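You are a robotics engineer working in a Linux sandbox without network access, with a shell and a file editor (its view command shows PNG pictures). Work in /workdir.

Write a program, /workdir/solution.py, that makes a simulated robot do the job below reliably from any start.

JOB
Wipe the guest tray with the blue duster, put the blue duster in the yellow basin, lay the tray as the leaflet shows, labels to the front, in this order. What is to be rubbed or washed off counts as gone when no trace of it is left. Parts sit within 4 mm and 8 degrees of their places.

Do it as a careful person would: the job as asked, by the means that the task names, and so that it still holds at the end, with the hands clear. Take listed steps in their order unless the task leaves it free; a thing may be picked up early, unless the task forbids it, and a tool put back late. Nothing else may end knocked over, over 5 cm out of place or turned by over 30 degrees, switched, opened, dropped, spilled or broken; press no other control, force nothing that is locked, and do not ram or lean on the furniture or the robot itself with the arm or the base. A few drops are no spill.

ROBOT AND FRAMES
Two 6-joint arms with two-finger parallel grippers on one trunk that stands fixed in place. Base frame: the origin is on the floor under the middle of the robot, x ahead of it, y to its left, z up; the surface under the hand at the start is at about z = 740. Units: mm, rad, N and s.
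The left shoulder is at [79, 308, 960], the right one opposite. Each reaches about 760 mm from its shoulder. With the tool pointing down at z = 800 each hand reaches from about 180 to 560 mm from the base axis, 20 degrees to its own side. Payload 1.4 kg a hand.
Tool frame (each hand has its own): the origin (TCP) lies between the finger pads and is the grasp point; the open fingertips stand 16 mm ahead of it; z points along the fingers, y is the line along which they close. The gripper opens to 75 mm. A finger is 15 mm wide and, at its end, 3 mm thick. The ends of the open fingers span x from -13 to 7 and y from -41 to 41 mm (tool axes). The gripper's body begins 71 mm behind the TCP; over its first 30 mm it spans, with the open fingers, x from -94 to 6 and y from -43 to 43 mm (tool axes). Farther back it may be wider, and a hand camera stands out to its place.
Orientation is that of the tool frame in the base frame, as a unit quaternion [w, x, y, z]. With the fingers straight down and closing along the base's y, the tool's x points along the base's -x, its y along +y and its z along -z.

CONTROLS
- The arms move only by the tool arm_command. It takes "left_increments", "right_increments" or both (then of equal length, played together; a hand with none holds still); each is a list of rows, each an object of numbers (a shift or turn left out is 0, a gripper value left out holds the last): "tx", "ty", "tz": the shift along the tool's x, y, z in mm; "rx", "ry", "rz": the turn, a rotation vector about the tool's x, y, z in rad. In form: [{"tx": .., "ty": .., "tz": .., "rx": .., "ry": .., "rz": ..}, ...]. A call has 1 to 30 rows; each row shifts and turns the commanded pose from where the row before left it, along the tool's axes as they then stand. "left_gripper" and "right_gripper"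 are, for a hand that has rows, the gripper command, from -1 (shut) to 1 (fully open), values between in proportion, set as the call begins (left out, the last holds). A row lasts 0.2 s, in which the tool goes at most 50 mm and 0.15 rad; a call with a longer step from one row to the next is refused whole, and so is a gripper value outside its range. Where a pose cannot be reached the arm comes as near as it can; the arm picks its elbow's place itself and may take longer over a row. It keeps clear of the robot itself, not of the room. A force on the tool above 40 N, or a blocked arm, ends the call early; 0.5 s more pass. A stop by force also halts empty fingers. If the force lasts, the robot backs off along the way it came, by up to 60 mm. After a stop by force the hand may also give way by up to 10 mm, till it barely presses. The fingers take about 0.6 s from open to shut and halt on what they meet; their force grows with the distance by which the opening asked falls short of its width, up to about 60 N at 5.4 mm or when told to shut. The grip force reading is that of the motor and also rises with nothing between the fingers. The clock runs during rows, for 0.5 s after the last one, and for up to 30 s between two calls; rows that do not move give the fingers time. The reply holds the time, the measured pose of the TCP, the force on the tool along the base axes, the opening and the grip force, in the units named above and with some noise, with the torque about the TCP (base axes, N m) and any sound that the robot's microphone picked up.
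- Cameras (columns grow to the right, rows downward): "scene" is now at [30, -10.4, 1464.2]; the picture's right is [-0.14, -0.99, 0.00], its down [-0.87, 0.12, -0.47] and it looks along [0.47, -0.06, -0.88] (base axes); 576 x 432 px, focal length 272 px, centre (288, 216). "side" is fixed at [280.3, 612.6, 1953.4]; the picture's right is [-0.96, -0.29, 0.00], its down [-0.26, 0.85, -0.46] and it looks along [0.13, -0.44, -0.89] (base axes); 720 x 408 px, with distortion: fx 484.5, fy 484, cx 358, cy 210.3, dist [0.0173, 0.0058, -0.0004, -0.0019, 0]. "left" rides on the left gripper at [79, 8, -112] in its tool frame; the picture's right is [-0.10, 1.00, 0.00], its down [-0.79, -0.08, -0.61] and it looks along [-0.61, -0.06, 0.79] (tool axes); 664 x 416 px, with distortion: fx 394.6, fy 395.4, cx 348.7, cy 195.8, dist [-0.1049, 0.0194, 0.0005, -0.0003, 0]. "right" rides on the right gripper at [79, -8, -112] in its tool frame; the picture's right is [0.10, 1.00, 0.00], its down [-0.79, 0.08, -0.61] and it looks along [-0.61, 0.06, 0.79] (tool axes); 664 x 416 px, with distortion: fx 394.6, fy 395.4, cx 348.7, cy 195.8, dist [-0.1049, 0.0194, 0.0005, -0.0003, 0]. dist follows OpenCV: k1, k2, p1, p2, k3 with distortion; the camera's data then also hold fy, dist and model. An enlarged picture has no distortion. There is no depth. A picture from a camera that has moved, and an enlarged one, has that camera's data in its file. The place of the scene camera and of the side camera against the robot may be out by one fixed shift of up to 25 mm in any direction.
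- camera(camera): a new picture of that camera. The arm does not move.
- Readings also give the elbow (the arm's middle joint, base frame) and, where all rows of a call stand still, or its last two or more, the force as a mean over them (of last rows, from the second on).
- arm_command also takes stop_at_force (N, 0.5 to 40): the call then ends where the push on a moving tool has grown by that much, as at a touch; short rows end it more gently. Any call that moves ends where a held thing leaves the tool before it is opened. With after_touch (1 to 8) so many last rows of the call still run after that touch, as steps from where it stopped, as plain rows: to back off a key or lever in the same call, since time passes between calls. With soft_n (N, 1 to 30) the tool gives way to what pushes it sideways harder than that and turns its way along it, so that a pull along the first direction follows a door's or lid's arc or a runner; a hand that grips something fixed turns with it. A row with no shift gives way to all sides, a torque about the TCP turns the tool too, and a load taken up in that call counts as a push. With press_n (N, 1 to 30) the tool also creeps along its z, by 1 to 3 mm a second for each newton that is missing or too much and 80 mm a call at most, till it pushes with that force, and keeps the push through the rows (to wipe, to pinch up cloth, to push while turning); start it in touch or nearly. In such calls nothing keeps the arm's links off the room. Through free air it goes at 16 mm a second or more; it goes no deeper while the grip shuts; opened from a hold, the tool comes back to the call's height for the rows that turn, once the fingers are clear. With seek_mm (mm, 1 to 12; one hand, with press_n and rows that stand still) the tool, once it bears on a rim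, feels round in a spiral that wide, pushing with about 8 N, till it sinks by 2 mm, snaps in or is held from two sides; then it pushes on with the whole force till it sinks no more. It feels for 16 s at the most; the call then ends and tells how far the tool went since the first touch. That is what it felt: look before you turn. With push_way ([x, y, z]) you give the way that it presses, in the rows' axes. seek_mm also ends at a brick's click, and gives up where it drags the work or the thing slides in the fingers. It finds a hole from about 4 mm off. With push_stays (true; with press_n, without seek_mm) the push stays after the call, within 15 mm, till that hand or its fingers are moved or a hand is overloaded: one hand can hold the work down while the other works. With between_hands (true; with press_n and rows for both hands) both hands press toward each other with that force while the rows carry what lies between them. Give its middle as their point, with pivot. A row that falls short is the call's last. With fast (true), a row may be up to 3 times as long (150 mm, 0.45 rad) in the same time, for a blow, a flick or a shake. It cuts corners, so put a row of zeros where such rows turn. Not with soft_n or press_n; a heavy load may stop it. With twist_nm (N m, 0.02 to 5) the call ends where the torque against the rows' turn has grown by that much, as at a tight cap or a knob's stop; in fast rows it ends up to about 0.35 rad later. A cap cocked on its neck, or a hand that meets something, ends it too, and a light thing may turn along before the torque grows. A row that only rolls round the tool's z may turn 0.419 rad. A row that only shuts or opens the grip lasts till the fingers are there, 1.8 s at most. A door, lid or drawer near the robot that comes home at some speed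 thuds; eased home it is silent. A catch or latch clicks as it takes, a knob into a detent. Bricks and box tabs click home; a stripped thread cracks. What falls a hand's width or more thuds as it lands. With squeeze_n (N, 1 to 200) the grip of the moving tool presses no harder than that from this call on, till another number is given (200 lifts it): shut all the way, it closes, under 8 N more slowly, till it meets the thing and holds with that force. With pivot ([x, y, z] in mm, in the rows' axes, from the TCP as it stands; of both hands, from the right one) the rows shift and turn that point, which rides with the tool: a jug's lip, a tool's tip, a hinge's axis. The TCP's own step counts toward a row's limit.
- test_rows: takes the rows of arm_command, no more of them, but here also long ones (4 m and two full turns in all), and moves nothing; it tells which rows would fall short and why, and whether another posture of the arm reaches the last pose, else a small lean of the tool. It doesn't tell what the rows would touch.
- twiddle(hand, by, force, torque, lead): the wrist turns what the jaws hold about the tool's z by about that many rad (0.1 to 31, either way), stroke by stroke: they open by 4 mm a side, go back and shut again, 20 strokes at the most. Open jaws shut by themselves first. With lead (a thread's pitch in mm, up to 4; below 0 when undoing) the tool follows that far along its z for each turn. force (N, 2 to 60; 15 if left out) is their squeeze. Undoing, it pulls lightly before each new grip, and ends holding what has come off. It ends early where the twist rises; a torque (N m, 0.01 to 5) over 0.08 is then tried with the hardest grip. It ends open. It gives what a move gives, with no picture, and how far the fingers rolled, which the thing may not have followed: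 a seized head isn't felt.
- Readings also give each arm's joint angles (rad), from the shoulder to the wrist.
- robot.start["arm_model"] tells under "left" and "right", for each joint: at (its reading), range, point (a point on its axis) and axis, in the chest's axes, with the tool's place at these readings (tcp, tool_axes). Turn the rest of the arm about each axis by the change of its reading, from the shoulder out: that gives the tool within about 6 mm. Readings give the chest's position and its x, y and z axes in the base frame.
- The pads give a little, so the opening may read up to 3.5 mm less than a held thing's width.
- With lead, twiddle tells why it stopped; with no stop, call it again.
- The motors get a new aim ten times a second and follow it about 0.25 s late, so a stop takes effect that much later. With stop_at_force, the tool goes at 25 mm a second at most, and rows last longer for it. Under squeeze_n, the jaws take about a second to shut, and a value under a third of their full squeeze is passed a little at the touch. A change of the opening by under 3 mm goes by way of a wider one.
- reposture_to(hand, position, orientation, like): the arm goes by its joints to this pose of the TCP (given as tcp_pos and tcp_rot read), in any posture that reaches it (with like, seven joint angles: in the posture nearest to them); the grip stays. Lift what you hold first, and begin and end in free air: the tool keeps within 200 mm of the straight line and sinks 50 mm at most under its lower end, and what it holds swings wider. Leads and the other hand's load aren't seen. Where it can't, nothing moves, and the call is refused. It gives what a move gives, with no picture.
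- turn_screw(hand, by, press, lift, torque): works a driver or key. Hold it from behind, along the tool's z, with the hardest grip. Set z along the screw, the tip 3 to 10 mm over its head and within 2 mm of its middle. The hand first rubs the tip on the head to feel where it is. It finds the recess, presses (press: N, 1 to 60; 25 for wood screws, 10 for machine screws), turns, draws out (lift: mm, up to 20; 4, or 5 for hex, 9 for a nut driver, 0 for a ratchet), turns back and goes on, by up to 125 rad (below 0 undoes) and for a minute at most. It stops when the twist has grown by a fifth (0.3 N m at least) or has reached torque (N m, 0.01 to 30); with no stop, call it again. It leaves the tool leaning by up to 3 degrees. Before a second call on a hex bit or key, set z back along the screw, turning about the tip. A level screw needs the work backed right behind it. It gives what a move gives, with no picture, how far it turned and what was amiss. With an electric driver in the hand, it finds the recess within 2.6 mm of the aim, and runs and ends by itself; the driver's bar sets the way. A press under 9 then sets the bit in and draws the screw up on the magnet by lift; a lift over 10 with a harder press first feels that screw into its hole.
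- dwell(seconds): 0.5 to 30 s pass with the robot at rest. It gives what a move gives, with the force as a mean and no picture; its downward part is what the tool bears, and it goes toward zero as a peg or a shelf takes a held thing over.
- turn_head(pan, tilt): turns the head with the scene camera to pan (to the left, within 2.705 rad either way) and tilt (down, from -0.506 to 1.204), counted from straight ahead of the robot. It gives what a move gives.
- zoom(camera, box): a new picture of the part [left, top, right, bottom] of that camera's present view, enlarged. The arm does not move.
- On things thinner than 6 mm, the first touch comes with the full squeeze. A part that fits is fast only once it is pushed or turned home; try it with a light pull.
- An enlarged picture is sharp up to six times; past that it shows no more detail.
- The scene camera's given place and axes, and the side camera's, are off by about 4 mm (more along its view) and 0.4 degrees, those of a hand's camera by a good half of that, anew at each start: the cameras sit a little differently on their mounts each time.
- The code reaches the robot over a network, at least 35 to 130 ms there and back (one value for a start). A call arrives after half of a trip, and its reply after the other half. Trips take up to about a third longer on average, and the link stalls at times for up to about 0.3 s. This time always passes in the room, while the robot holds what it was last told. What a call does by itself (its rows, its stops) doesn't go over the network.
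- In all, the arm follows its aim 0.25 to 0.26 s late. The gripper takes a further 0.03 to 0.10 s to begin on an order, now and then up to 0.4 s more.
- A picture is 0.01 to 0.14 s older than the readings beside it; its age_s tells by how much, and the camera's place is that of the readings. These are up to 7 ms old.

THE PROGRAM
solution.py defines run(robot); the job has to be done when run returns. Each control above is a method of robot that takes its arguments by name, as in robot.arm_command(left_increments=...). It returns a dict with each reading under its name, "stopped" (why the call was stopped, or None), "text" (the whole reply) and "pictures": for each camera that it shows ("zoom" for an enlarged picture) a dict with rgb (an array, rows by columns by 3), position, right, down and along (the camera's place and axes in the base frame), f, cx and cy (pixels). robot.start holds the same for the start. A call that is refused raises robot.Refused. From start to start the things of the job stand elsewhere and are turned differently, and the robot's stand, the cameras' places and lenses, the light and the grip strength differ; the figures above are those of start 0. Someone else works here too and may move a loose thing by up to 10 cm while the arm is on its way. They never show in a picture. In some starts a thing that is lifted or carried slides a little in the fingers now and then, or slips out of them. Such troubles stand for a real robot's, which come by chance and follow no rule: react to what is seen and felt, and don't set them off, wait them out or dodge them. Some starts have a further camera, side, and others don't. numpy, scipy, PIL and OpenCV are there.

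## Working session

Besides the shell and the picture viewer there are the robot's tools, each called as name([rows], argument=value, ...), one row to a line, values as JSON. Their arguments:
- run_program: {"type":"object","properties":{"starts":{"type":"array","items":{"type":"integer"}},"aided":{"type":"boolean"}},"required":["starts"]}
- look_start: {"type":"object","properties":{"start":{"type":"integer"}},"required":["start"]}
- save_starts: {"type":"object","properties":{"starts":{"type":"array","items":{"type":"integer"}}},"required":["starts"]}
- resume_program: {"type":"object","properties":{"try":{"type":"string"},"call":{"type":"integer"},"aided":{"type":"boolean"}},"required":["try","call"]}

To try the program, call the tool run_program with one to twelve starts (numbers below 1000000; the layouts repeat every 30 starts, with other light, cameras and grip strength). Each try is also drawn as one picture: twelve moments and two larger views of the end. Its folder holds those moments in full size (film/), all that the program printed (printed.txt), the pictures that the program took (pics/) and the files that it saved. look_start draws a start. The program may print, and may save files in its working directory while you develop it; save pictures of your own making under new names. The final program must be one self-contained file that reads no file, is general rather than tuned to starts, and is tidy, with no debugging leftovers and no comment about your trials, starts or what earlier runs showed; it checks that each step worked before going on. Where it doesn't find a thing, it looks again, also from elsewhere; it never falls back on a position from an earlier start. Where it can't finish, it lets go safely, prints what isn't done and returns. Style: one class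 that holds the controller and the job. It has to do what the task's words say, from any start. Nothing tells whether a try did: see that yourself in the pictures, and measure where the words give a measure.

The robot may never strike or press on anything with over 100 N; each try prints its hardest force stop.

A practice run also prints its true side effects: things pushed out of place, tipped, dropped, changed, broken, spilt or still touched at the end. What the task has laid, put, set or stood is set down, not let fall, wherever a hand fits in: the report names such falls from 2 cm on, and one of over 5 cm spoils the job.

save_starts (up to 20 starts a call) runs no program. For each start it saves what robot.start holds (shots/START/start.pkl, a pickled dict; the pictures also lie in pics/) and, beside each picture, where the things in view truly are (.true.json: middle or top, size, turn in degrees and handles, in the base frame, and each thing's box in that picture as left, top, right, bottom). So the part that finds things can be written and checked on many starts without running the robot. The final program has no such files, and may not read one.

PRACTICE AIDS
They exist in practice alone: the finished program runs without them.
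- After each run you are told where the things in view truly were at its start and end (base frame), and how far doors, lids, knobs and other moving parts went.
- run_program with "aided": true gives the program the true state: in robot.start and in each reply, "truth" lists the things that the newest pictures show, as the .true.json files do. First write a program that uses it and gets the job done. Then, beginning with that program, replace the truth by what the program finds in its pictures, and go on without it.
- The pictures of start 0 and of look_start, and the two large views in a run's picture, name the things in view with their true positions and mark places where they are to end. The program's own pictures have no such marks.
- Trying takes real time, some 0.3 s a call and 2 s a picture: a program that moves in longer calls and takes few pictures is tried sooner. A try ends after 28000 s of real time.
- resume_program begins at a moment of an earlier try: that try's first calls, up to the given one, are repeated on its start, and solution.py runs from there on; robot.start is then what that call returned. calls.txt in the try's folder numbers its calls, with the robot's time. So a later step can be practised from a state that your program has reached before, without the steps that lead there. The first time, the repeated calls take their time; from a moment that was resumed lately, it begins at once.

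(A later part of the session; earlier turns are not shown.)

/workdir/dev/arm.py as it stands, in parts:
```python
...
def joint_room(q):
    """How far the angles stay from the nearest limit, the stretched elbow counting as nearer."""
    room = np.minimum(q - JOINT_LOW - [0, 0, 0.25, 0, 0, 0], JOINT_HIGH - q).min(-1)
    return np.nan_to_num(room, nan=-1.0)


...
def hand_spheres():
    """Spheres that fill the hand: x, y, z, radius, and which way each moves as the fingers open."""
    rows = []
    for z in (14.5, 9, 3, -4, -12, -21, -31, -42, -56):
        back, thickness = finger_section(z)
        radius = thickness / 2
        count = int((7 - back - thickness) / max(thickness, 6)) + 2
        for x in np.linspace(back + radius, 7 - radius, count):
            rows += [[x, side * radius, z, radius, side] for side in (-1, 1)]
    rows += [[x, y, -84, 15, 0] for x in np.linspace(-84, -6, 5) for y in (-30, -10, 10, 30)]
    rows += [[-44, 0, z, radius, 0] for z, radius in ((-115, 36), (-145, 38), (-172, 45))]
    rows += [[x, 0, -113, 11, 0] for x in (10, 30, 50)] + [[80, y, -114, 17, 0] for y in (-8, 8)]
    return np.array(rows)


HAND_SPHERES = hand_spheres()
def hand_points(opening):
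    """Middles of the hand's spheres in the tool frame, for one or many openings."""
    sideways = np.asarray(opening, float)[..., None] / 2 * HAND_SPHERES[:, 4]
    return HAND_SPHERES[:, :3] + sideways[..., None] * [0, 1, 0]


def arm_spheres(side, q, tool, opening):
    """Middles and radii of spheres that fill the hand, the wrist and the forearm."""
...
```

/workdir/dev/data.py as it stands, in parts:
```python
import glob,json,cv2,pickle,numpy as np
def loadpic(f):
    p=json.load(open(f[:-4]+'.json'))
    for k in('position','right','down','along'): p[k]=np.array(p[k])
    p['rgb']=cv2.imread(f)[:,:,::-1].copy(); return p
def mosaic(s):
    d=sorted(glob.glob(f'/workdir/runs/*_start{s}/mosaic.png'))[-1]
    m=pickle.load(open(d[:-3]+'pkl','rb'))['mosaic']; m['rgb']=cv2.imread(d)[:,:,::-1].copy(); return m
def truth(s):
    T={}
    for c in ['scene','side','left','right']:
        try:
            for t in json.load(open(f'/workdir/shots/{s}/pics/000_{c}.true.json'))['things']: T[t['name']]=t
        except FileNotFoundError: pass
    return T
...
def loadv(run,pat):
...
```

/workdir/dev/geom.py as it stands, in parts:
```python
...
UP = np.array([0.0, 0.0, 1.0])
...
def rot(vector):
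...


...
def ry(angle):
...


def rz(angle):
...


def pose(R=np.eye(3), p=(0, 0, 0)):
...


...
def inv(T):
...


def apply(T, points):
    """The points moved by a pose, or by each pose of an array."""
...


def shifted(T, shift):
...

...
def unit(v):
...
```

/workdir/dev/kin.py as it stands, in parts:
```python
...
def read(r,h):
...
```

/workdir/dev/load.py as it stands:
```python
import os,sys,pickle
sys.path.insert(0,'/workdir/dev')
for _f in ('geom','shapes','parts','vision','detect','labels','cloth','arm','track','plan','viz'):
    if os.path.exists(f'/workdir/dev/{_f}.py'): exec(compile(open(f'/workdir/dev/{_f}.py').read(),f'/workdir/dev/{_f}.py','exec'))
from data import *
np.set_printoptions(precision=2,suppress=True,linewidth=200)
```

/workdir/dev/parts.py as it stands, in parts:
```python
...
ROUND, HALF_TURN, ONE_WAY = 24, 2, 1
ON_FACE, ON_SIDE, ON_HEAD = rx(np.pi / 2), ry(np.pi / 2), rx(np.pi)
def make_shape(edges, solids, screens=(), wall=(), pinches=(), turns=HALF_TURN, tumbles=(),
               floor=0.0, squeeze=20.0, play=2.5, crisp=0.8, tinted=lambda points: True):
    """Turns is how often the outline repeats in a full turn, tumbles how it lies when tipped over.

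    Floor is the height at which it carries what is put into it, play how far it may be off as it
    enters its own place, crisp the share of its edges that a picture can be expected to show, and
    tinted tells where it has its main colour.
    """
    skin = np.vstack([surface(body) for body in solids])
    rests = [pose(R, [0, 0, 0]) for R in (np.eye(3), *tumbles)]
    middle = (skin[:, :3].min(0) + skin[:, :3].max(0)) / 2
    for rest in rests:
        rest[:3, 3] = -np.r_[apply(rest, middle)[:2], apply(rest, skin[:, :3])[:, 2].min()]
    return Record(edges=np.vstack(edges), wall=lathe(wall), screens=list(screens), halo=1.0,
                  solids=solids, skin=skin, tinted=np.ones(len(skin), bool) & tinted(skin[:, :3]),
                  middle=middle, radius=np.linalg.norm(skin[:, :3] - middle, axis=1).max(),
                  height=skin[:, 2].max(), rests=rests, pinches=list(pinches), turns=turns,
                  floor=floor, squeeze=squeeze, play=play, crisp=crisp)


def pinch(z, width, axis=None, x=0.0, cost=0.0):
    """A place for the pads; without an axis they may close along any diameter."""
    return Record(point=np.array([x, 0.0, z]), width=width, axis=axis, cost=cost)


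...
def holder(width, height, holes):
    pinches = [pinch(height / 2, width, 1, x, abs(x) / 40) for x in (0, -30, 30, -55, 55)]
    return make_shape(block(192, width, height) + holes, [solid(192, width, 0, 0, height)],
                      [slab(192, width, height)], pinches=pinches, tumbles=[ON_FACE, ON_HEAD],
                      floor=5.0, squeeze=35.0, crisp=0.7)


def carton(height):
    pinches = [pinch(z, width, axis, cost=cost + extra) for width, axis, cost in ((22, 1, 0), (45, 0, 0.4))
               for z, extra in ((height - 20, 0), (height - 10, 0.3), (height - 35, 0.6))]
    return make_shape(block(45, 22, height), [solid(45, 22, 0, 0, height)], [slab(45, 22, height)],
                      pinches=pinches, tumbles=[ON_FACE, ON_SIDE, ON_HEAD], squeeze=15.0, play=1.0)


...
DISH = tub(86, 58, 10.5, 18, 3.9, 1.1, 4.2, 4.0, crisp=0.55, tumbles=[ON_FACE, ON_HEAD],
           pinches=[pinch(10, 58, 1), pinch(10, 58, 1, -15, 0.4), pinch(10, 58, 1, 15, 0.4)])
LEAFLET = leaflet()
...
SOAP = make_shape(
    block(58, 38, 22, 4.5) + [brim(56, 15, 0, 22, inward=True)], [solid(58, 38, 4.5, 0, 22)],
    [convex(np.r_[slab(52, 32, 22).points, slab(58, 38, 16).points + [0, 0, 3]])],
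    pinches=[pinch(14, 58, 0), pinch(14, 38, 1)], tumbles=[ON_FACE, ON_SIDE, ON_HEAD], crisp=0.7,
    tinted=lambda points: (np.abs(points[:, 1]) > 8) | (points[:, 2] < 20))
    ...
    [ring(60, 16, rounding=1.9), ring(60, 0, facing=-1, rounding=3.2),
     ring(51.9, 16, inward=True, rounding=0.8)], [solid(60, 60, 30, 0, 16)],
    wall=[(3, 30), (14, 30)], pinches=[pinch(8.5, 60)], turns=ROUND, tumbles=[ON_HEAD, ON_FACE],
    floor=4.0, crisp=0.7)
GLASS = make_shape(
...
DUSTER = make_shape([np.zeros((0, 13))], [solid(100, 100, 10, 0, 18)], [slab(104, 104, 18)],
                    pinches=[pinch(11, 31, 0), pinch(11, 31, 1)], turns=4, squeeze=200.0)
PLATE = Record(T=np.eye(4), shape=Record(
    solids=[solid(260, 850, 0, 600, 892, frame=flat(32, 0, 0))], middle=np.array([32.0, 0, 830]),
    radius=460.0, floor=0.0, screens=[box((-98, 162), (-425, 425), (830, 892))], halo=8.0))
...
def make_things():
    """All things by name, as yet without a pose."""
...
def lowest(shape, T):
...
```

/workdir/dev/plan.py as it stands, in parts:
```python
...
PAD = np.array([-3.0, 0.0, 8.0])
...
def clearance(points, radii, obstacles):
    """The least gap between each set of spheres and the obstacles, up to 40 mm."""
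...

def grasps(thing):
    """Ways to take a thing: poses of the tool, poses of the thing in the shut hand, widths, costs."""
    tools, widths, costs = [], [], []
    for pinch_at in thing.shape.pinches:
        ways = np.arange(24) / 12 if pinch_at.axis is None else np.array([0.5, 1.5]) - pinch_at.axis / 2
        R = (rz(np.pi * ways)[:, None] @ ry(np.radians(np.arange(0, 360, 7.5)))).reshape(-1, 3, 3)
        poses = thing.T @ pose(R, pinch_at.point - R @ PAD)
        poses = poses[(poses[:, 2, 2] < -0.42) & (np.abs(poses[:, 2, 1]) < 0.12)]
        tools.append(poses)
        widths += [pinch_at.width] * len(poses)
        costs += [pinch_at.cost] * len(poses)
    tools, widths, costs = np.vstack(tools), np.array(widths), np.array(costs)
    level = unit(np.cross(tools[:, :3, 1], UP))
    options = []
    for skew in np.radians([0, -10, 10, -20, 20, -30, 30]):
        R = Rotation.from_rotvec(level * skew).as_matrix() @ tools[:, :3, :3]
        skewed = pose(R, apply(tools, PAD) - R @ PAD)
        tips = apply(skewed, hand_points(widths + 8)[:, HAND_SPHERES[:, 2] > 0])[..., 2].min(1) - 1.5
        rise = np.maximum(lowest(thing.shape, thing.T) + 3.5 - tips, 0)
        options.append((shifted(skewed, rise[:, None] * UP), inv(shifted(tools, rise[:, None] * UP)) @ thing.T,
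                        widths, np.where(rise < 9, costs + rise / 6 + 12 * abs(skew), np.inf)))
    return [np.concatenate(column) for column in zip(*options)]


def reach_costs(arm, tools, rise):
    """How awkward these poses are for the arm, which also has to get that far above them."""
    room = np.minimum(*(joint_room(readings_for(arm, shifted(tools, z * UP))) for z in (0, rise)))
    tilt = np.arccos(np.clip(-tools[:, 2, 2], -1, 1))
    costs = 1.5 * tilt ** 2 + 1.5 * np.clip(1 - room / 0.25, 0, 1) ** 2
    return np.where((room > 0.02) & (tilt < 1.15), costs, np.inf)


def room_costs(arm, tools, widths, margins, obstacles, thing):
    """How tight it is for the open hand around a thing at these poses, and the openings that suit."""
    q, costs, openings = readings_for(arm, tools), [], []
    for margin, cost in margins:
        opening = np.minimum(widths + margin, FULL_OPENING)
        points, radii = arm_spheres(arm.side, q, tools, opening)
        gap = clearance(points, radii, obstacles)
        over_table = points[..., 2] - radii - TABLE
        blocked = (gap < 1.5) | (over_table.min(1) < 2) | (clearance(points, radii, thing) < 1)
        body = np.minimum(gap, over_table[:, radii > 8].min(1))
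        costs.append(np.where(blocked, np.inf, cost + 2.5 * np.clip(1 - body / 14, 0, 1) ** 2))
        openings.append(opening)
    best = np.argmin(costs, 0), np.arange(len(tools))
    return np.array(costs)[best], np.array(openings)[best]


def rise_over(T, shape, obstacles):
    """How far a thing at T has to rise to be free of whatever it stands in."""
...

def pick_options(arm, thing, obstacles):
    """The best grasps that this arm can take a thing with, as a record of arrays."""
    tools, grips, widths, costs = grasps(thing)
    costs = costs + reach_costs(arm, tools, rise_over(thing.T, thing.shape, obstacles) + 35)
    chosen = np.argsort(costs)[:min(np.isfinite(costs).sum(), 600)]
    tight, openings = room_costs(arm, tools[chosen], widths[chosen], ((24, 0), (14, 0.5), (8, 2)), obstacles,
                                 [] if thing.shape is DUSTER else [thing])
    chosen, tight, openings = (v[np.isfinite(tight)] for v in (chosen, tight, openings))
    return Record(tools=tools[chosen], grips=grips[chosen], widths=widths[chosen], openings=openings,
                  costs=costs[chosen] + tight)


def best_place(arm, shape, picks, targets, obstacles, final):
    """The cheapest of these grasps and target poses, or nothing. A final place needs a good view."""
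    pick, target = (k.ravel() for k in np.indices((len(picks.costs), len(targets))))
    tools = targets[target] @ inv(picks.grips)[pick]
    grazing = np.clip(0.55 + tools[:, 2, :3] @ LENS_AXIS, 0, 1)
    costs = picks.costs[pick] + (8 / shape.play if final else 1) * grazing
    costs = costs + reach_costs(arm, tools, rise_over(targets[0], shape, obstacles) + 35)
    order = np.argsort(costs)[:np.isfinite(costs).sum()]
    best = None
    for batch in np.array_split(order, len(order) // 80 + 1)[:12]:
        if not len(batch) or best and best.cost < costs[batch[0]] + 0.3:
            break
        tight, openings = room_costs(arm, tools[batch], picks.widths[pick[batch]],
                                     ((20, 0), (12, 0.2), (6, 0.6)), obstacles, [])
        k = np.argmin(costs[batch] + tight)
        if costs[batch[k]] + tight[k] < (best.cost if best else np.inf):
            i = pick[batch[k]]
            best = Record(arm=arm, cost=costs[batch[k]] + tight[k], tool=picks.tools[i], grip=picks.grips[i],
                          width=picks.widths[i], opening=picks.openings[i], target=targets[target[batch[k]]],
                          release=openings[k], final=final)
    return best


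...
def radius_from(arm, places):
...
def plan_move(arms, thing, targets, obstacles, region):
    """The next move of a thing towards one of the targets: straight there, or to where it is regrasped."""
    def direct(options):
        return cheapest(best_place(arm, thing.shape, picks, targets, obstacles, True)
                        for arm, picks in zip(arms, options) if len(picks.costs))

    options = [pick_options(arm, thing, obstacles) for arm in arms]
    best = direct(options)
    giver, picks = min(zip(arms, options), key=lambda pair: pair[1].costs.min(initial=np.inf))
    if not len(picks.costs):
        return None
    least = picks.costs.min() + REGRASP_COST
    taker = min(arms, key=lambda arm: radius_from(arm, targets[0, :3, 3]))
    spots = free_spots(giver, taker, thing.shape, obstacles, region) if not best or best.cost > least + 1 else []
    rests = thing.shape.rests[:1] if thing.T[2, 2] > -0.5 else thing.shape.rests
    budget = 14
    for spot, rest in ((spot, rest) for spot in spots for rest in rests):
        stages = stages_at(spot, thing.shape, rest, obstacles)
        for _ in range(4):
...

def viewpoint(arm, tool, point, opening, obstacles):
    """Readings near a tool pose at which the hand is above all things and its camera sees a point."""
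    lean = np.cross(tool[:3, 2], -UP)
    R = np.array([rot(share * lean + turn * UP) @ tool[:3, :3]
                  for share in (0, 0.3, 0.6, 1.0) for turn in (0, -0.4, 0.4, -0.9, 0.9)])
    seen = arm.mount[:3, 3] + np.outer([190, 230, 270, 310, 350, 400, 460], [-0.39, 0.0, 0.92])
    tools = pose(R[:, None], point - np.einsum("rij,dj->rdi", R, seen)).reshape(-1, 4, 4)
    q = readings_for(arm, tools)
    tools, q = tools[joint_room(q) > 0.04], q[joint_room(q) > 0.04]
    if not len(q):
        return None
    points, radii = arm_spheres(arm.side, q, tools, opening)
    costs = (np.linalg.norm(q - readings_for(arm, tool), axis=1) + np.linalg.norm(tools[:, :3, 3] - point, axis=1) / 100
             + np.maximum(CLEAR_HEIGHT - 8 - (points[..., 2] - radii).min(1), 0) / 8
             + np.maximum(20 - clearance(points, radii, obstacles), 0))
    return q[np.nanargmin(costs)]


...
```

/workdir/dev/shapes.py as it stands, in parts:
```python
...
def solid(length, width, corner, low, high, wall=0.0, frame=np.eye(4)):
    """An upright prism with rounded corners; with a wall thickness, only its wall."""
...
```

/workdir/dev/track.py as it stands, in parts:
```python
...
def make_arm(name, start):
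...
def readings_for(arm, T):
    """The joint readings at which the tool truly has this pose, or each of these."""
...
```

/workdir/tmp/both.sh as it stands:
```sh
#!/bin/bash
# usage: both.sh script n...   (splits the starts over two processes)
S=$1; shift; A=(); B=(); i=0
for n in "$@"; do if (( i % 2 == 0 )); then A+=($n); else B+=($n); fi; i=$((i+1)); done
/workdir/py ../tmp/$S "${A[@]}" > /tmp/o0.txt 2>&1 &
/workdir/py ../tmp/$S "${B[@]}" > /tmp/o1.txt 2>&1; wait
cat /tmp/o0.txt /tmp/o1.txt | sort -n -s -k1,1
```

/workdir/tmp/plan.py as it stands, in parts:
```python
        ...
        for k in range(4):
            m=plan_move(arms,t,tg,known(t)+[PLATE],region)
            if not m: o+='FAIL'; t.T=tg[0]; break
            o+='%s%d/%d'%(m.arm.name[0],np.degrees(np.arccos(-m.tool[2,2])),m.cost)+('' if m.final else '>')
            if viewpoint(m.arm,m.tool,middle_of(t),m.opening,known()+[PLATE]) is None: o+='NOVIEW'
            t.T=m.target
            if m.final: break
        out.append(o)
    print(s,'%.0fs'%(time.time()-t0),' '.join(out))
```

```bash
cd /workdir; python3 - <<'E'
s=open('/workdir/dev/parts.py').read()
s=s.replace('''def pinch(z, width, axis=None, x=0.0, cost=0.0):
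    """A place for the pads; without an axis they may close along any diameter."""
    return Record(point=np.array([x, 0.0, z]), width=width, axis=axis, cost=cost)
''','''def pinch(z, width, axis=None, cost=0.0, along=(0,), across=(0,)):
    """Places for the pads, which close along the thing's x (0), its y (1), or any diameter."""
    return [Record(point=np.array([x, y, z], float), width=width, axis=axis, cost=cost + abs(x) / 40)
            for x in along for y in across]
''')
s=s.replace("rests=rests, pinches=list(pinches), turns=turns,","rests=rests, pinches=sum(pinches, []), turns=turns,")
s=s.replace('''    pinches = [pinch(height / 2, width, 1, x, abs(x) / 40) for x in (0, -30, 30, -55, 55)]
''','''    pinches = [pinch(height / 2, width, 1, along=(0, -30, 30, -55, 55))]
''')
s=s.replace("pinch(z, width, axis, cost=cost + extra)","pinch(z, width, axis, cost + extra)")
s=s.replace("pinches=[pinch(10, 58, 1), pinch(10, 58, 1, -15, 0.4), pinch(10, 58, 1, 15, 0.4)])",
"pinches=[pinch(10, 58, 1, along=(0, -15, 15, -26, 26)), pinch(15, 4, 0, 2.0, (0, -10, 10), (-41, 41)),\n                    pinch(15, 4, 1, 2.0, (0, -22, 22), (-27, 27))])")
s=s.replace("pinches=[pinch(14, 58, 0), pinch(14, 38, 1)], tumbles=[ON_FACE, ON_SIDE, ON_HEAD], crisp=0.7,",
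"pinches=[pinch(z, width, axis, (z - 14) / 10, along) for z in (14, 17.5)\n             for width, axis, along in ((58, 0, (0, -8, 8)), (38, 1, (0, -16, 16)))],\n    tumbles=[ON_FACE, ON_SIDE, ON_HEAD], crisp=0.7,")
s=s.replace('''rounding=0.8)], [solid(60, 60, 30, 0, 16)],
    wall=[(3, 30), (14, 30)], pinches=[pinch(8.5, 60)], turns=ROUND, tumbles=[ON_HEAD, ON_FACE],
    floor=4.0, crisp=0.7)''','''rounding=0.8)], [solid(60, 60, 30, 0, 16, 5), solid(60, 60, 30, 0, 4)],
    wall=[(3, 30), (14, 30)], pinches=[pinch(8.5, 60), pinch(15, 6, None, 2.0, across=(-27, 27))],
    turns=ROUND, tumbles=[ON_HEAD, ON_FACE], floor=4.0, crisp=0.7)''')
open('/workdir/dev/parts.py','w').write(s)

s=open('/workdir/dev/arm.py').read()
s=s.replace("[0, 0, 0.25, 0, 0, 0]","[0, 0, 0.13, 0, 0, 0]")
s=s.replace("rows += [[x, 0, -113, 11, 0] for x in (10, 30, 50)] + [[80, y, -114, 17, 0] for y in (-8, 8)]",
"rows += [[x, 0, -113, 9, 0] for x in (10, 27, 44, 61)]\n    rows += [[79.5 + x, y, -113.5 + z, 8.5, 0] for y in (-13, 0, 13) for x, z in ((1, 6), (6, -1), (-1, -6), (-6, 1))]")
open('/workdir/dev/arm.py','w').write(s)

s=open('/workdir/dev/plan.py').read()
a=s.index('def grasps'); b=s.index('def reach_costs')
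s=s[:a]+'''def grasps(thing):
    """Ways to take a thing: poses of the tool, widths between the pads, and costs."""
    tools, widths, costs = [], [], []
    for place in thing.shape.pinches:
        ways = rz(np.pi * (np.arange(24) / 12 if place.axis is None else np.array([0.5, 1.5]) - place.axis / 2))
        R = ways[:, None] @ ry(np.radians(np.arange(0, 360, 5)))
        poses = thing.T @ pose(R, (ways @ place.point)[:, None] - R @ PAD).reshape(-1, 4, 4)
        tools.append(poses[(poses[:, 2, 2] < -0.42) & (np.abs(poses[:, 2, 1]) < 0.12)])
        widths += [place.width] * len(tools[-1])
        costs += [place.cost] * len(tools[-1])
    return np.vstack(tools), np.array(widths), np.array(costs)


def strained(tools, widths, costs):
    """Grasps near these that are askew or fall short: good enough to draw a thing along the table."""
    rng = np.random.default_rng(0)
    chosen = rng.integers(len(tools), size=40000)
    tools, (pitch, yaw, skew, short, high) = tools[chosen], rng.uniform(-1, 1, (5, len(chosen)))
    yaw, skew, short, high = 0.45 * yaw ** 3, 0.3 * skew ** 3, 16 * short ** 2, 8 * high ** 2
    ahead = unit(tools[:, :3, 2] * [1, 1, 0])
    R = rz(yaw) @ Rotation.from_rotvec(ahead * skew[:, None]).as_matrix() @ tools[:, :3, :3] @ ry(0.04 * pitch)
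    places = apply(tools, PAD) - short[:, None] * ahead + high[:, None] * UP
    return (pose(R, places - R @ PAD), widths[chosen],
            costs[chosen] + 6 * np.abs(yaw) + 10 * np.abs(skew) + short / 2.5 + high / 6)


'''+s[b:]
s=s.replace("blocked = (gap < 1.5) | (over_table.min(1) < 2) | (clearance(points, radii, thing) < 1)","blocked = (gap < 1) | (over_table.min(1) < 1.5) | (clearance(points, radii, thing) < 1)")
a=s.index('def pick_options'); b=s.index('def best_place')
s=s[:a]+'''def pick_options(arm, thing, obstacles, strain=False):
    """The best grasps that this arm can take a thing with, as a record of arrays."""
    tools, widths, costs = strained(*grasps(thing)) if strain else grasps(thing)
    tips = apply(tools, hand_points(widths + 8)[:, HAND_SPHERES[:, 2] > 0])[..., 2].min(1) - 1.5
    rise = np.maximum(lowest(thing.shape, thing.T) + 3.5 - tips, 0)
    tools = shifted(tools, rise[:, None] * UP)
    costs = np.where(rise < 10, costs + rise / 6, np.inf)
    costs += reach_costs(arm, tools, rise_over(thing.T, thing.shape, obstacles) + 35)
    order = np.argsort(costs)[:np.isfinite(costs).sum()]
    openings, itself = np.zeros(len(costs)), [] if thing.shape is DUSTER else [thing]
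    for batch in np.array_split(order, len(order) // 500 + 1)[:6]:
        tight, openings[batch] = room_costs(arm, tools[batch], widths[batch], ((24, 0), (14, 0.5), (8, 2)),
                                            obstacles, itself)
        costs[batch] += tight
        chosen = np.flatnonzero(np.isfinite(costs) & (openings > 0))
        if len(chosen) > 150:
            break
    return Record(tools=tools[chosen], grips=inv(tools[chosen]) @ thing.T, widths=widths[chosen],
                  openings=openings[chosen], costs=costs[chosen])


def move_with(arm, picks, k, **more):
    return Record(arm=arm, tool=picks.tools[k], grip=picks.grips[k], width=picks.widths[k],
                  opening=picks.openings[k], **more)


'''+s[b:]
s=s.replace('''            i = pick[batch[k]]
            best = Record(arm=arm, cost=costs[batch[k]] + tight[k], tool=picks.tools[i], grip=picks.grips[i],
                          width=picks.widths[i], opening=picks.openings[i], target=targets[target[batch[k]]],
                          release=openings[k], final=final)
''','''            best = move_with(arm, picks, pick[batch[k]], cost=costs[batch[k]] + tight[k], release=openings[k],
                             target=targets[target[batch[k]]], kind="lay" if final else "set aside")
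''')
s=s.replace('''def viewpoint(''','''def plan_draw(arms, thing, obstacles):
    """A move that slides a thing along the table, to where it is better in reach."""
    arm = min(arms, key=lambda arm: radius_from(arm, thing.T[:3, 3]))
    picks = pick_options(arm, thing, obstacles, strain=True)
    inward = unit(([60, 300 * arm.side, 0] - thing.T[:3, 3]) * [1, 1, 0])
    shares = np.linspace(0.15, 1, 7)[:, None]
    for k in np.argsort(picks.costs)[:60:4]:
        for length, angle in ((length, angle) for length in (90, 60, 35) for angle in (0, -0.4, 0.4, -0.8, 0.8)):
            way = length * rz(angle) @ inward
            tools = shifted(picks.tools[k], shares * way + 3 * UP)
            q = readings_for(arm, tools)
            if (joint_room(q).min() > 0.02
                    and clearance(*arm_spheres(arm.side, q, tools, picks.openings[k]), obstacles).min() > 3
                    and clearance(apply(tools @ picks.grips[k], thing.shape.skin[:, :3]), 0.0, obstacles).min() > 6):
                return move_with(arm, picks, k, cost=picks.costs[k], release=picks.openings[k],
                                 target=shifted(thing.T, way), kind="draw")
    return None


def viewpoint(''')
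open('/workdir/dev/plan.py','w').write(s)
s=open('/workdir/tmp/plan.py').read()
s=s.replace("known(t)+[PLATE],region)","known(t)+[PLATE],region) or plan_draw(arms,t,known(t)+[PLATE])")
s=s.replace("('' if m.final else '>')","{'lay':'','set aside':'>','draw':'DRAW'}[m.kind]").replace("if m.final: break","if m.kind=='lay': break")
open('/workdir/tmp/plan.py','w').write(s)
E
tmp/both.sh plan.py $(seq 0 29)
```

```text
0 7s l29/5 l20/2 l42/3DRAWl5/3NOVIEW r0/1 r0/1 l0/3>r4/0 l35/3 l0/3>r15/0 l25/1 l19/0 l0/3>r19/0 l4/0 l19/5>l9/2 r4/0 r50/4 r0/0 r20/1
1 3s l9/1 l0/1 l20/3NOVIEW r0/1 r50/6 l0/0 l14/0 l20/0 l0/0 l0/0 l40/3 l0/0 l19/5>l9/2 r4/0 l30/1 r4/0 r20/1
2 7s l18/8DRAWFAIL l0/1 l10/2 r15/3NOVIEW r0/1 l0/0 l9/0 l14/0 l0/0 l15/0 l5/0 l10/0 l2/0DRAWFAIL r0/0 r5/0 r55/9 r4/0NOVIEW
3 2s l6/1DRAWl0/1 l0/1 l52/6DRAWl34/4 r0/1 r0/1 l9/0 l19/1 l5/0 l65/8 l0/0 l25/1 l0/0 l34/4 r10/0 r25/0 r50/7 r20/1
4 3s l15/1 l5/2 l25/3 r0/1 r35/4 l5/0 l10/0 l20/2 l0/0 l20/1 l10/0 l0/0 l30/6>l9/2 r10/0 r0/0 r35/4 r0/0
5 4s l34/3 l15/3 l40/5 r0/1 r45/5 l34/3 l25/3 l10/3>r15/0 l0/3>l19/0 l14/0 l30/1 l4/0 l20/5>l9/2 r49/4 r30/1 r30/3 r0/0
6 6s l10/1 l0/2 l30/3DRAWFAIL r0/1 r0/1 l20/3>r9/0 l25/1 l10/0 l19/0 l4/0 l0/0 l15/1 l25/7>l0/3 r55/5 r0/0 r25/2 r0/0
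7 5s l9/1 l0/1 l24/3 r5/2 r51/4DRAWFAIL r19/1 l30/2 l14/0 l0/0 l4/0 l0/0 l9/0 l25/6>l9/2 r19/0 r19/0 r35/4 r25/2
8 4s l0/1 l9/1 l34/4 r0/1 r0/1 l0/0 l40/5>l9/0 l0/0 l0/0 l25/2 l0/0 l5/0 l30/6>l9/2 r30/1 r29/1 r35/4 r0/0
9 11s l9/1 l0/1 l24/3 r0/1 l14/2 l0/0 l9/2 l40/5>l15/0 l0/0 l0/0 l0/0 l0/0 l2/0DRAWl2/0DRAWl2/0DRAWl2/0DRAW r0/0 r9/0 r25/2 r30/2
10 4s l0/1 l5/3 l20/2 r0/1 r55/8 l25/1 l9/0 l20/0 l0/0 l0/0 l0/0 l5/0 l0/5>l9/2 r24/0 r55/5 r0/0 r35/2
11 9s l0/1 l0/1 l53/6DRAWl36/3DRAWl15/3 r0/1 r45/5 l14/0 l10/0 l0/0 l5/0 l5/0 l0/0 l0/0 l1/0DRAWl1/0DRAWFAIL l20/0 r4/0 r20/1 r0/0
12 11s l0/1 l0/1 l14/6>l0/2 r0/1 r0/1 l0/0 l10/0 l9/0 l0/0 l0/0 ? l0/0 l16/0DRAWl16/0DRAWFAIL r0/0 r0/0 r0/0 r0/0
13 5s l0/1 l0/1 l52/7DRAWFAIL r20/2 r4/2 l0/0 l15/0 l25/1 l0/0 l0/0 l0/0 l20/0 l34/7>l9/2 r60/6 r20/0 r0/0 r0/0
14 7s l0/1 l4/1 l9/2 r0/1 r55/8 l10/0 l30/3>l0/0 l25/0 l5/0 l0/0 l0/0 l5/0 l21/0DRAWFAIL r0/0 r14/0 r0/0 r0/0
15 4s l10/1 l0/1 l23/2DRAWl5/1 r14/3NOVIEW r35/4 l19/2 l24/3 l55/6>l9/0 l15/0 l35/3 l0/0 l25/2 l0/5>l9/2 r30/0 r39/2 r55/11DRAWr40/4 r0/0
16 1s l34/3 l0/1 l0/1 r45/6 r0/1 l0/0 l0/0 l10/0 l4/0 l0/0 l0/0 l10/0 l15/2 r0/0 r50/4 r15/1 r0/0
17 3s l0/1 l0/1 l9/3NOVIEW r24/3 FAIL l0/0 l35/3 l15/0 l0/0 l0/0 l19/0 l0/0 l55/10>l9/2 r25/1 l25/1 r35/4 r0/0
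18 10s l0/1 l5/3 l0/1 r0/1 r25/3 l15/0 l19/3 l0/0 l5/0 l0/0 l0/0 l0/0 l21/0DRAWl2/0DRAWl2/0DRAWl2/0DRAW r0/0 r60/6 r0/0 r0/0
19 3s l5/1 l0/1 l42/3DRAWl14/3NOVIEW r49/7 r25/3 l15/0 l30/5>l19/1 r45/5>l15/0 l0/0 l5/0 l0/0 l9/0 l9/2 r0/0 r50/4 r35/4 r25/1
20 2s l0/1 l0/3 l14/2 r0/1 r0/1 l10/0 l14/1 l40/5>l4/0 l0/0 l0/0 l0/0 l0/0 l9/2 r60/6 r20/0 r0/0 r0/0
21 4s l9/1 l19/2 l15/2 r29/3 r55/9 l0/0 l0/0 l45/5 l0/0 l5/0 l25/1 l30/2 l48/3DRAWl25/6>l9/2 r4/0 r15/0 r19/1 r0/0
22 11s l24/3 l0/1 l0/1 r35/4 l0/1 l0/0 l30/4>l0/0 l0/0 l40/3 l4/0 ? ? l1/0DRAWl1/0DRAWl1/0DRAWl2/0DRAW l19/0 r24/0 r0/0 r0/0
23 12s l14/2 l0/1 l5/1 r0/1 r39/4DRAWr55/11 l9/2 l10/0 l30/4>l4/0 l0/0 l0/0 l0/0 l0/0 l21/0DRAWl1/0DRAWl1/0DRAWl16/0DRAW r20/0 r15/0 r0/0 r30/3
24 1s l14/2 l14/2 l4/1 r0/1 r30/4 l0/0 l10/0 l0/0 l5/0 l0/0 l0/0 l0/0 l40/5 r14/0 r50/4 r15/1 r0/0
25 2s l29/2 l0/1 l49/7 r0/1 r0/1 l5/0 l14/0 l5/0 l0/0 l35/1 l0/0 l25/1 l9/2 r25/0 r34/2 r56/9DRAWr35/4 r0/0
26 3s l0/1 l0/1 l20/2 r0/1 r0/1 ? l5/0 l0/0 l0/0 l5/0 l0/0 l30/2 l5/5>l9/2 r0/0 r14/0 r0/0 r45/6
27 13s l4/1 l30/9>l0/1 FAIL r0/1 r0/1 l0/0 l15/2 l5/0 l0/0 l0/0 l0/0 l5/0 l1/0DRAWl1/0DRAWl1/0DRAWl1/0DRAW r40/2 r0/0 r0/0 r0/0
28 2s l0/1 l0/1 l42/3DRAWl0/2NOVIEW r0/1 r0/1 l5/0 l50/3 l15/0 l0/0 l14/0 l0/0 l0/0 l10/2 r19/0 r30/1 r35/4 r0/0
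29 11s l0/1 l0/1 l0/1 r0/1 r15/2 l35/3 l19/3 ? ? l5/0 l0/0 l0/0 l16/0DRAWl16/0DRAWl16/0DRAWl17/0DRAW r0/0 r9/0 r0/0 r0/0
```

```bash
cd /workdir; python3 - <<'E'
s=open('/workdir/dev/plan.py').read()
s=s.replace("rise = np.maximum(lowest(thing.shape, thing.T) + 3.5 - tips, 0)","rise = np.maximum(lowest(thing.shape, thing.T) + np.where(widths < 10, 7.0, 3.5) - tips, 0)")
s=s.replace("    costs = picks.costs[pick] + (8 / shape.play if final else 1) * grazing\n","    costs = picks.costs[pick] + (8 / shape.play if final else 1) * grazing\n    costs += (targets[target, 2, 3] - targets[:, 2, 3].min()) / 4\n")
open('/workdir/dev/plan.py','w').write(s)
s=open('/workdir/tmp/plan.py').read()
s=s.replace("; o=''","; o=''\n        if t.shape is SOAP: tg=np.vstack([shifted(tg,z*UP) for z in (0,3,6)])")
s=s.replace("o+='FAIL';","o+='FAIL[%s %s r%d]'%(t.name,t.T[:2,3].round(),min(radius_from(a,t.T[:3,3]) for a in arms));")
s=s.replace("o+='NOVIEW'","o+='NOVIEW%.2f'%m.tool[2,2]")
s=s.replace("' '.join(out))","' '.join(o for o in out if 'A' in o or 'V' in o or int(o.split('/')[-1] if '/' in o else 0)>7))")
open('/workdir/tmp/plan.py','w').write(s)
E
tmp/both.sh plan.py $(seq 0 29)
```

```text
0 7s 
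1 5s l20/3NOVIEW-0.94
2 6s l18/8DRAWFAIL[carton rack [634. 414.] r585] r15/3NOVIEW-0.97 r55/9 r4/0NOVIEW-1.00
3 3s l6/1DRAWl0/1 l53/5DRAWl34/4 l65/8
4 4s 
5 5s 
6 8s 
7 5s 
8 5s l25/5NOVIEW-0.91
9 2s 
10 2s r55/8
11 3s 
12 5s 
13 7s 
14 2s r55/8
15 2s r14/3NOVIEW-0.97 r55/11DRAWr40/4
16 1s 
17 5s l9/3NOVIEW-0.98 FAIL[front coaster [ 797. -348.] r738]
18 5s 
19 3s 
20 2s 
21 5s r55/9 l48/3DRAWl25/6>l9/2
22 2s 
23 5s 
24 1s 
25 2s r56/9DRAWr35/4
26 2s 
27 4s 
28 3s 
29 5s 
```

```bash
cd /workdir; python3 - <<'E'
s=open('/workdir/dev/plan.py').read()
a=s.index('def strained'); b=s.index('def reach_costs')
s=s[:a]+'''def strained(tools, widths, costs, shortfall):
    """Grasps near these that are askew or fall short, and their poses once the thing has yielded."""
    rng = np.random.default_rng(0)
    chosen = rng.choice(np.flatnonzero(tools[:, 2, 2] < -0.5), 40000)
    pitch, yaw, skew, short, high = rng.uniform(-1, 1, (5, len(chosen)))
    tools, ahead = tools[chosen], unit(tools[chosen, :3, 2] * [1, 1, 0])
    yaw, skew, short, high = 0.45 * yaw ** 3, 0.5 * skew ** 5, shortfall * short ** 2, 8 * high ** 2
    places = apply(tools, PAD) - short[:, None] * ahead + high[:, None] * UP
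    square = tools[:, :3, :3] @ ry(0.045 * pitch)
    askew = rz(yaw) @ Rotation.from_rotvec(np.cross(tools[:, :3, 1], UP) * skew[:, None]).as_matrix() @ square
    costs = costs[chosen] + 1 + 6 * np.abs(yaw) + 10 * np.abs(skew) + short / 2.5 + high / 6
    return pose(askew, places - askew @ PAD), pose(square, places - square @ PAD), widths[chosen], costs


'''+s[b:]
s=s.replace('''def pick_options(arm, thing, obstacles, strain=False):
    """The best grasps that this arm can take a thing with, as a record of arrays."""
    tools, widths, costs = strained(*grasps(thing)) if strain else grasps(thing)
''','''def pick_options(arm, thing, obstacles, shortfall=None):
    """The best grasps that this arm can take a thing with; given a shortfall, strained ones."""
    tools, widths, costs = grasps(thing)
    square = tools
    if shortfall is not None:
        tools, square, widths, costs = strained(tools, widths, costs, shortfall)
''')
s=s.replace("    tools = shifted(tools, rise[:, None] * UP)\n","    tools, square = shifted(tools, rise[:, None] * UP), shifted(square, rise[:, None] * UP)\n")
s=s.replace("grips=inv(tools[chosen]) @ thing.T","grips=inv(square[chosen]) @ thing.T")
s=s.replace("pick_options(arm, thing, obstacles, strain=True)","pick_options(arm, thing, obstacles, shortfall=20.0)")
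s=s.replace("clearance(apply(tools @ picks.grips[k], thing.shape.skin[:, :3]), 0.0, obstacles).min() > 6","clearance(apply(shifted(thing.T, shares * way + 3 * UP), thing.shape.skin[:, :3]),\n                                  0.0, obstacles).min() > 6")
s=s.replace('''    best = direct(options)
''','''    best = direct(options)
    if not any(len(picks.costs) for picks in options):
        options = [pick_options(arm, thing, obstacles, shortfall=0.0) for arm in arms]
''')
s=s.replace('''    R = np.array([rot(share * lean + turn * UP) @ tool[:3, :3]
                  for share in (0, 0.3, 0.6, 1.0) for turn in (0, -0.4, 0.4, -0.9, 0.9)])
''','''    swing = np.arctan2(point[1] - 300 * arm.side, point[0] - 60)
    R = np.array([rot(share * lean + turn * UP) @ tool[:3, :3]
                  for share in (0, 0.3, 0.6, 1.0) for turn in (0, -0.4, 0.4, -0.9, 0.9)]
                 + [rz(swing + turn) @ ry(np.pi - tilt) for tilt in (-0.3, 0, 0.3, 0.6) for turn in (-0.8, 0, 0.8)])
''')
open('/workdir/dev/plan.py','w').write(s)
E
tmp/both.sh plan.py 1 2 3 8 15 17 21 25; cat > tmp/t.py <<'E'
from load import *
start=pickle.load(open('/workdir/shots/0/start.pkl','rb'))
T,P=pickle.load(open(f'/workdir/tmp/w17.pkl','rb')); W=make_things()
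for n,(t,i) in P.items(): W[n].T=t
a=make_arm('right',start); t=W['front coaster']
K=[x for x in W.values() if x.T is not None and x is not t]
print([(x.name,x.T[:2,3].round()) for x in K if x.T[1,3]<-100])
for obs in ([],K):
    p=pick_options(a,t,obs,20.)
    print(len(p.costs))
    for k in np.argsort(p.costs)[:5]: print(p.costs[k].round(1),p.widths[k],apply(p.tools[k],PAD),np.degrees(np.arccos(-p.tools[k,2,2])).round(),readings_for(a,p.tools[k]))
E
./py ../tmp/t.py
```

```text
1 5s 
2 6s r55/9
3 6s l65/8
8 5s 
15 2s r56/12DRAWr40/4
17 5s r57/13DRAWr40/5
21 6s r55/9
25 3s r56/10DRAWr35/4
[('basin', array([ 359., -201.])), ('back glass', array([ 624., -156.])), ('back cover', array([ 698., -273.])), ('front cover', array([ 523., -207.]))]
3
12.9 6 [ 780.17 -369.17  761.54] 59.0 [-0.09  1.5   0.55  0.07  0.17  0.55]
13.7 6 [ 775.86 -328.78  761.52] 57.0 [-0.08  1.48  0.55  0.14 -0.29 -0.64]
19.8 6 [ 767.04 -333.87  761.86] 58.0 [-0.12  1.43  0.66  0.1  -0.46 -0.88]
2
13.7 6 [ 775.86 -328.78  761.52] 57.0 [-0.08  1.48  0.55  0.14 -0.29 -0.64]
19.8 6 [ 767.04 -333.87  761.86] 58.0 [-0.12  1.43  0.66  0.1  -0.46 -0.88]
```

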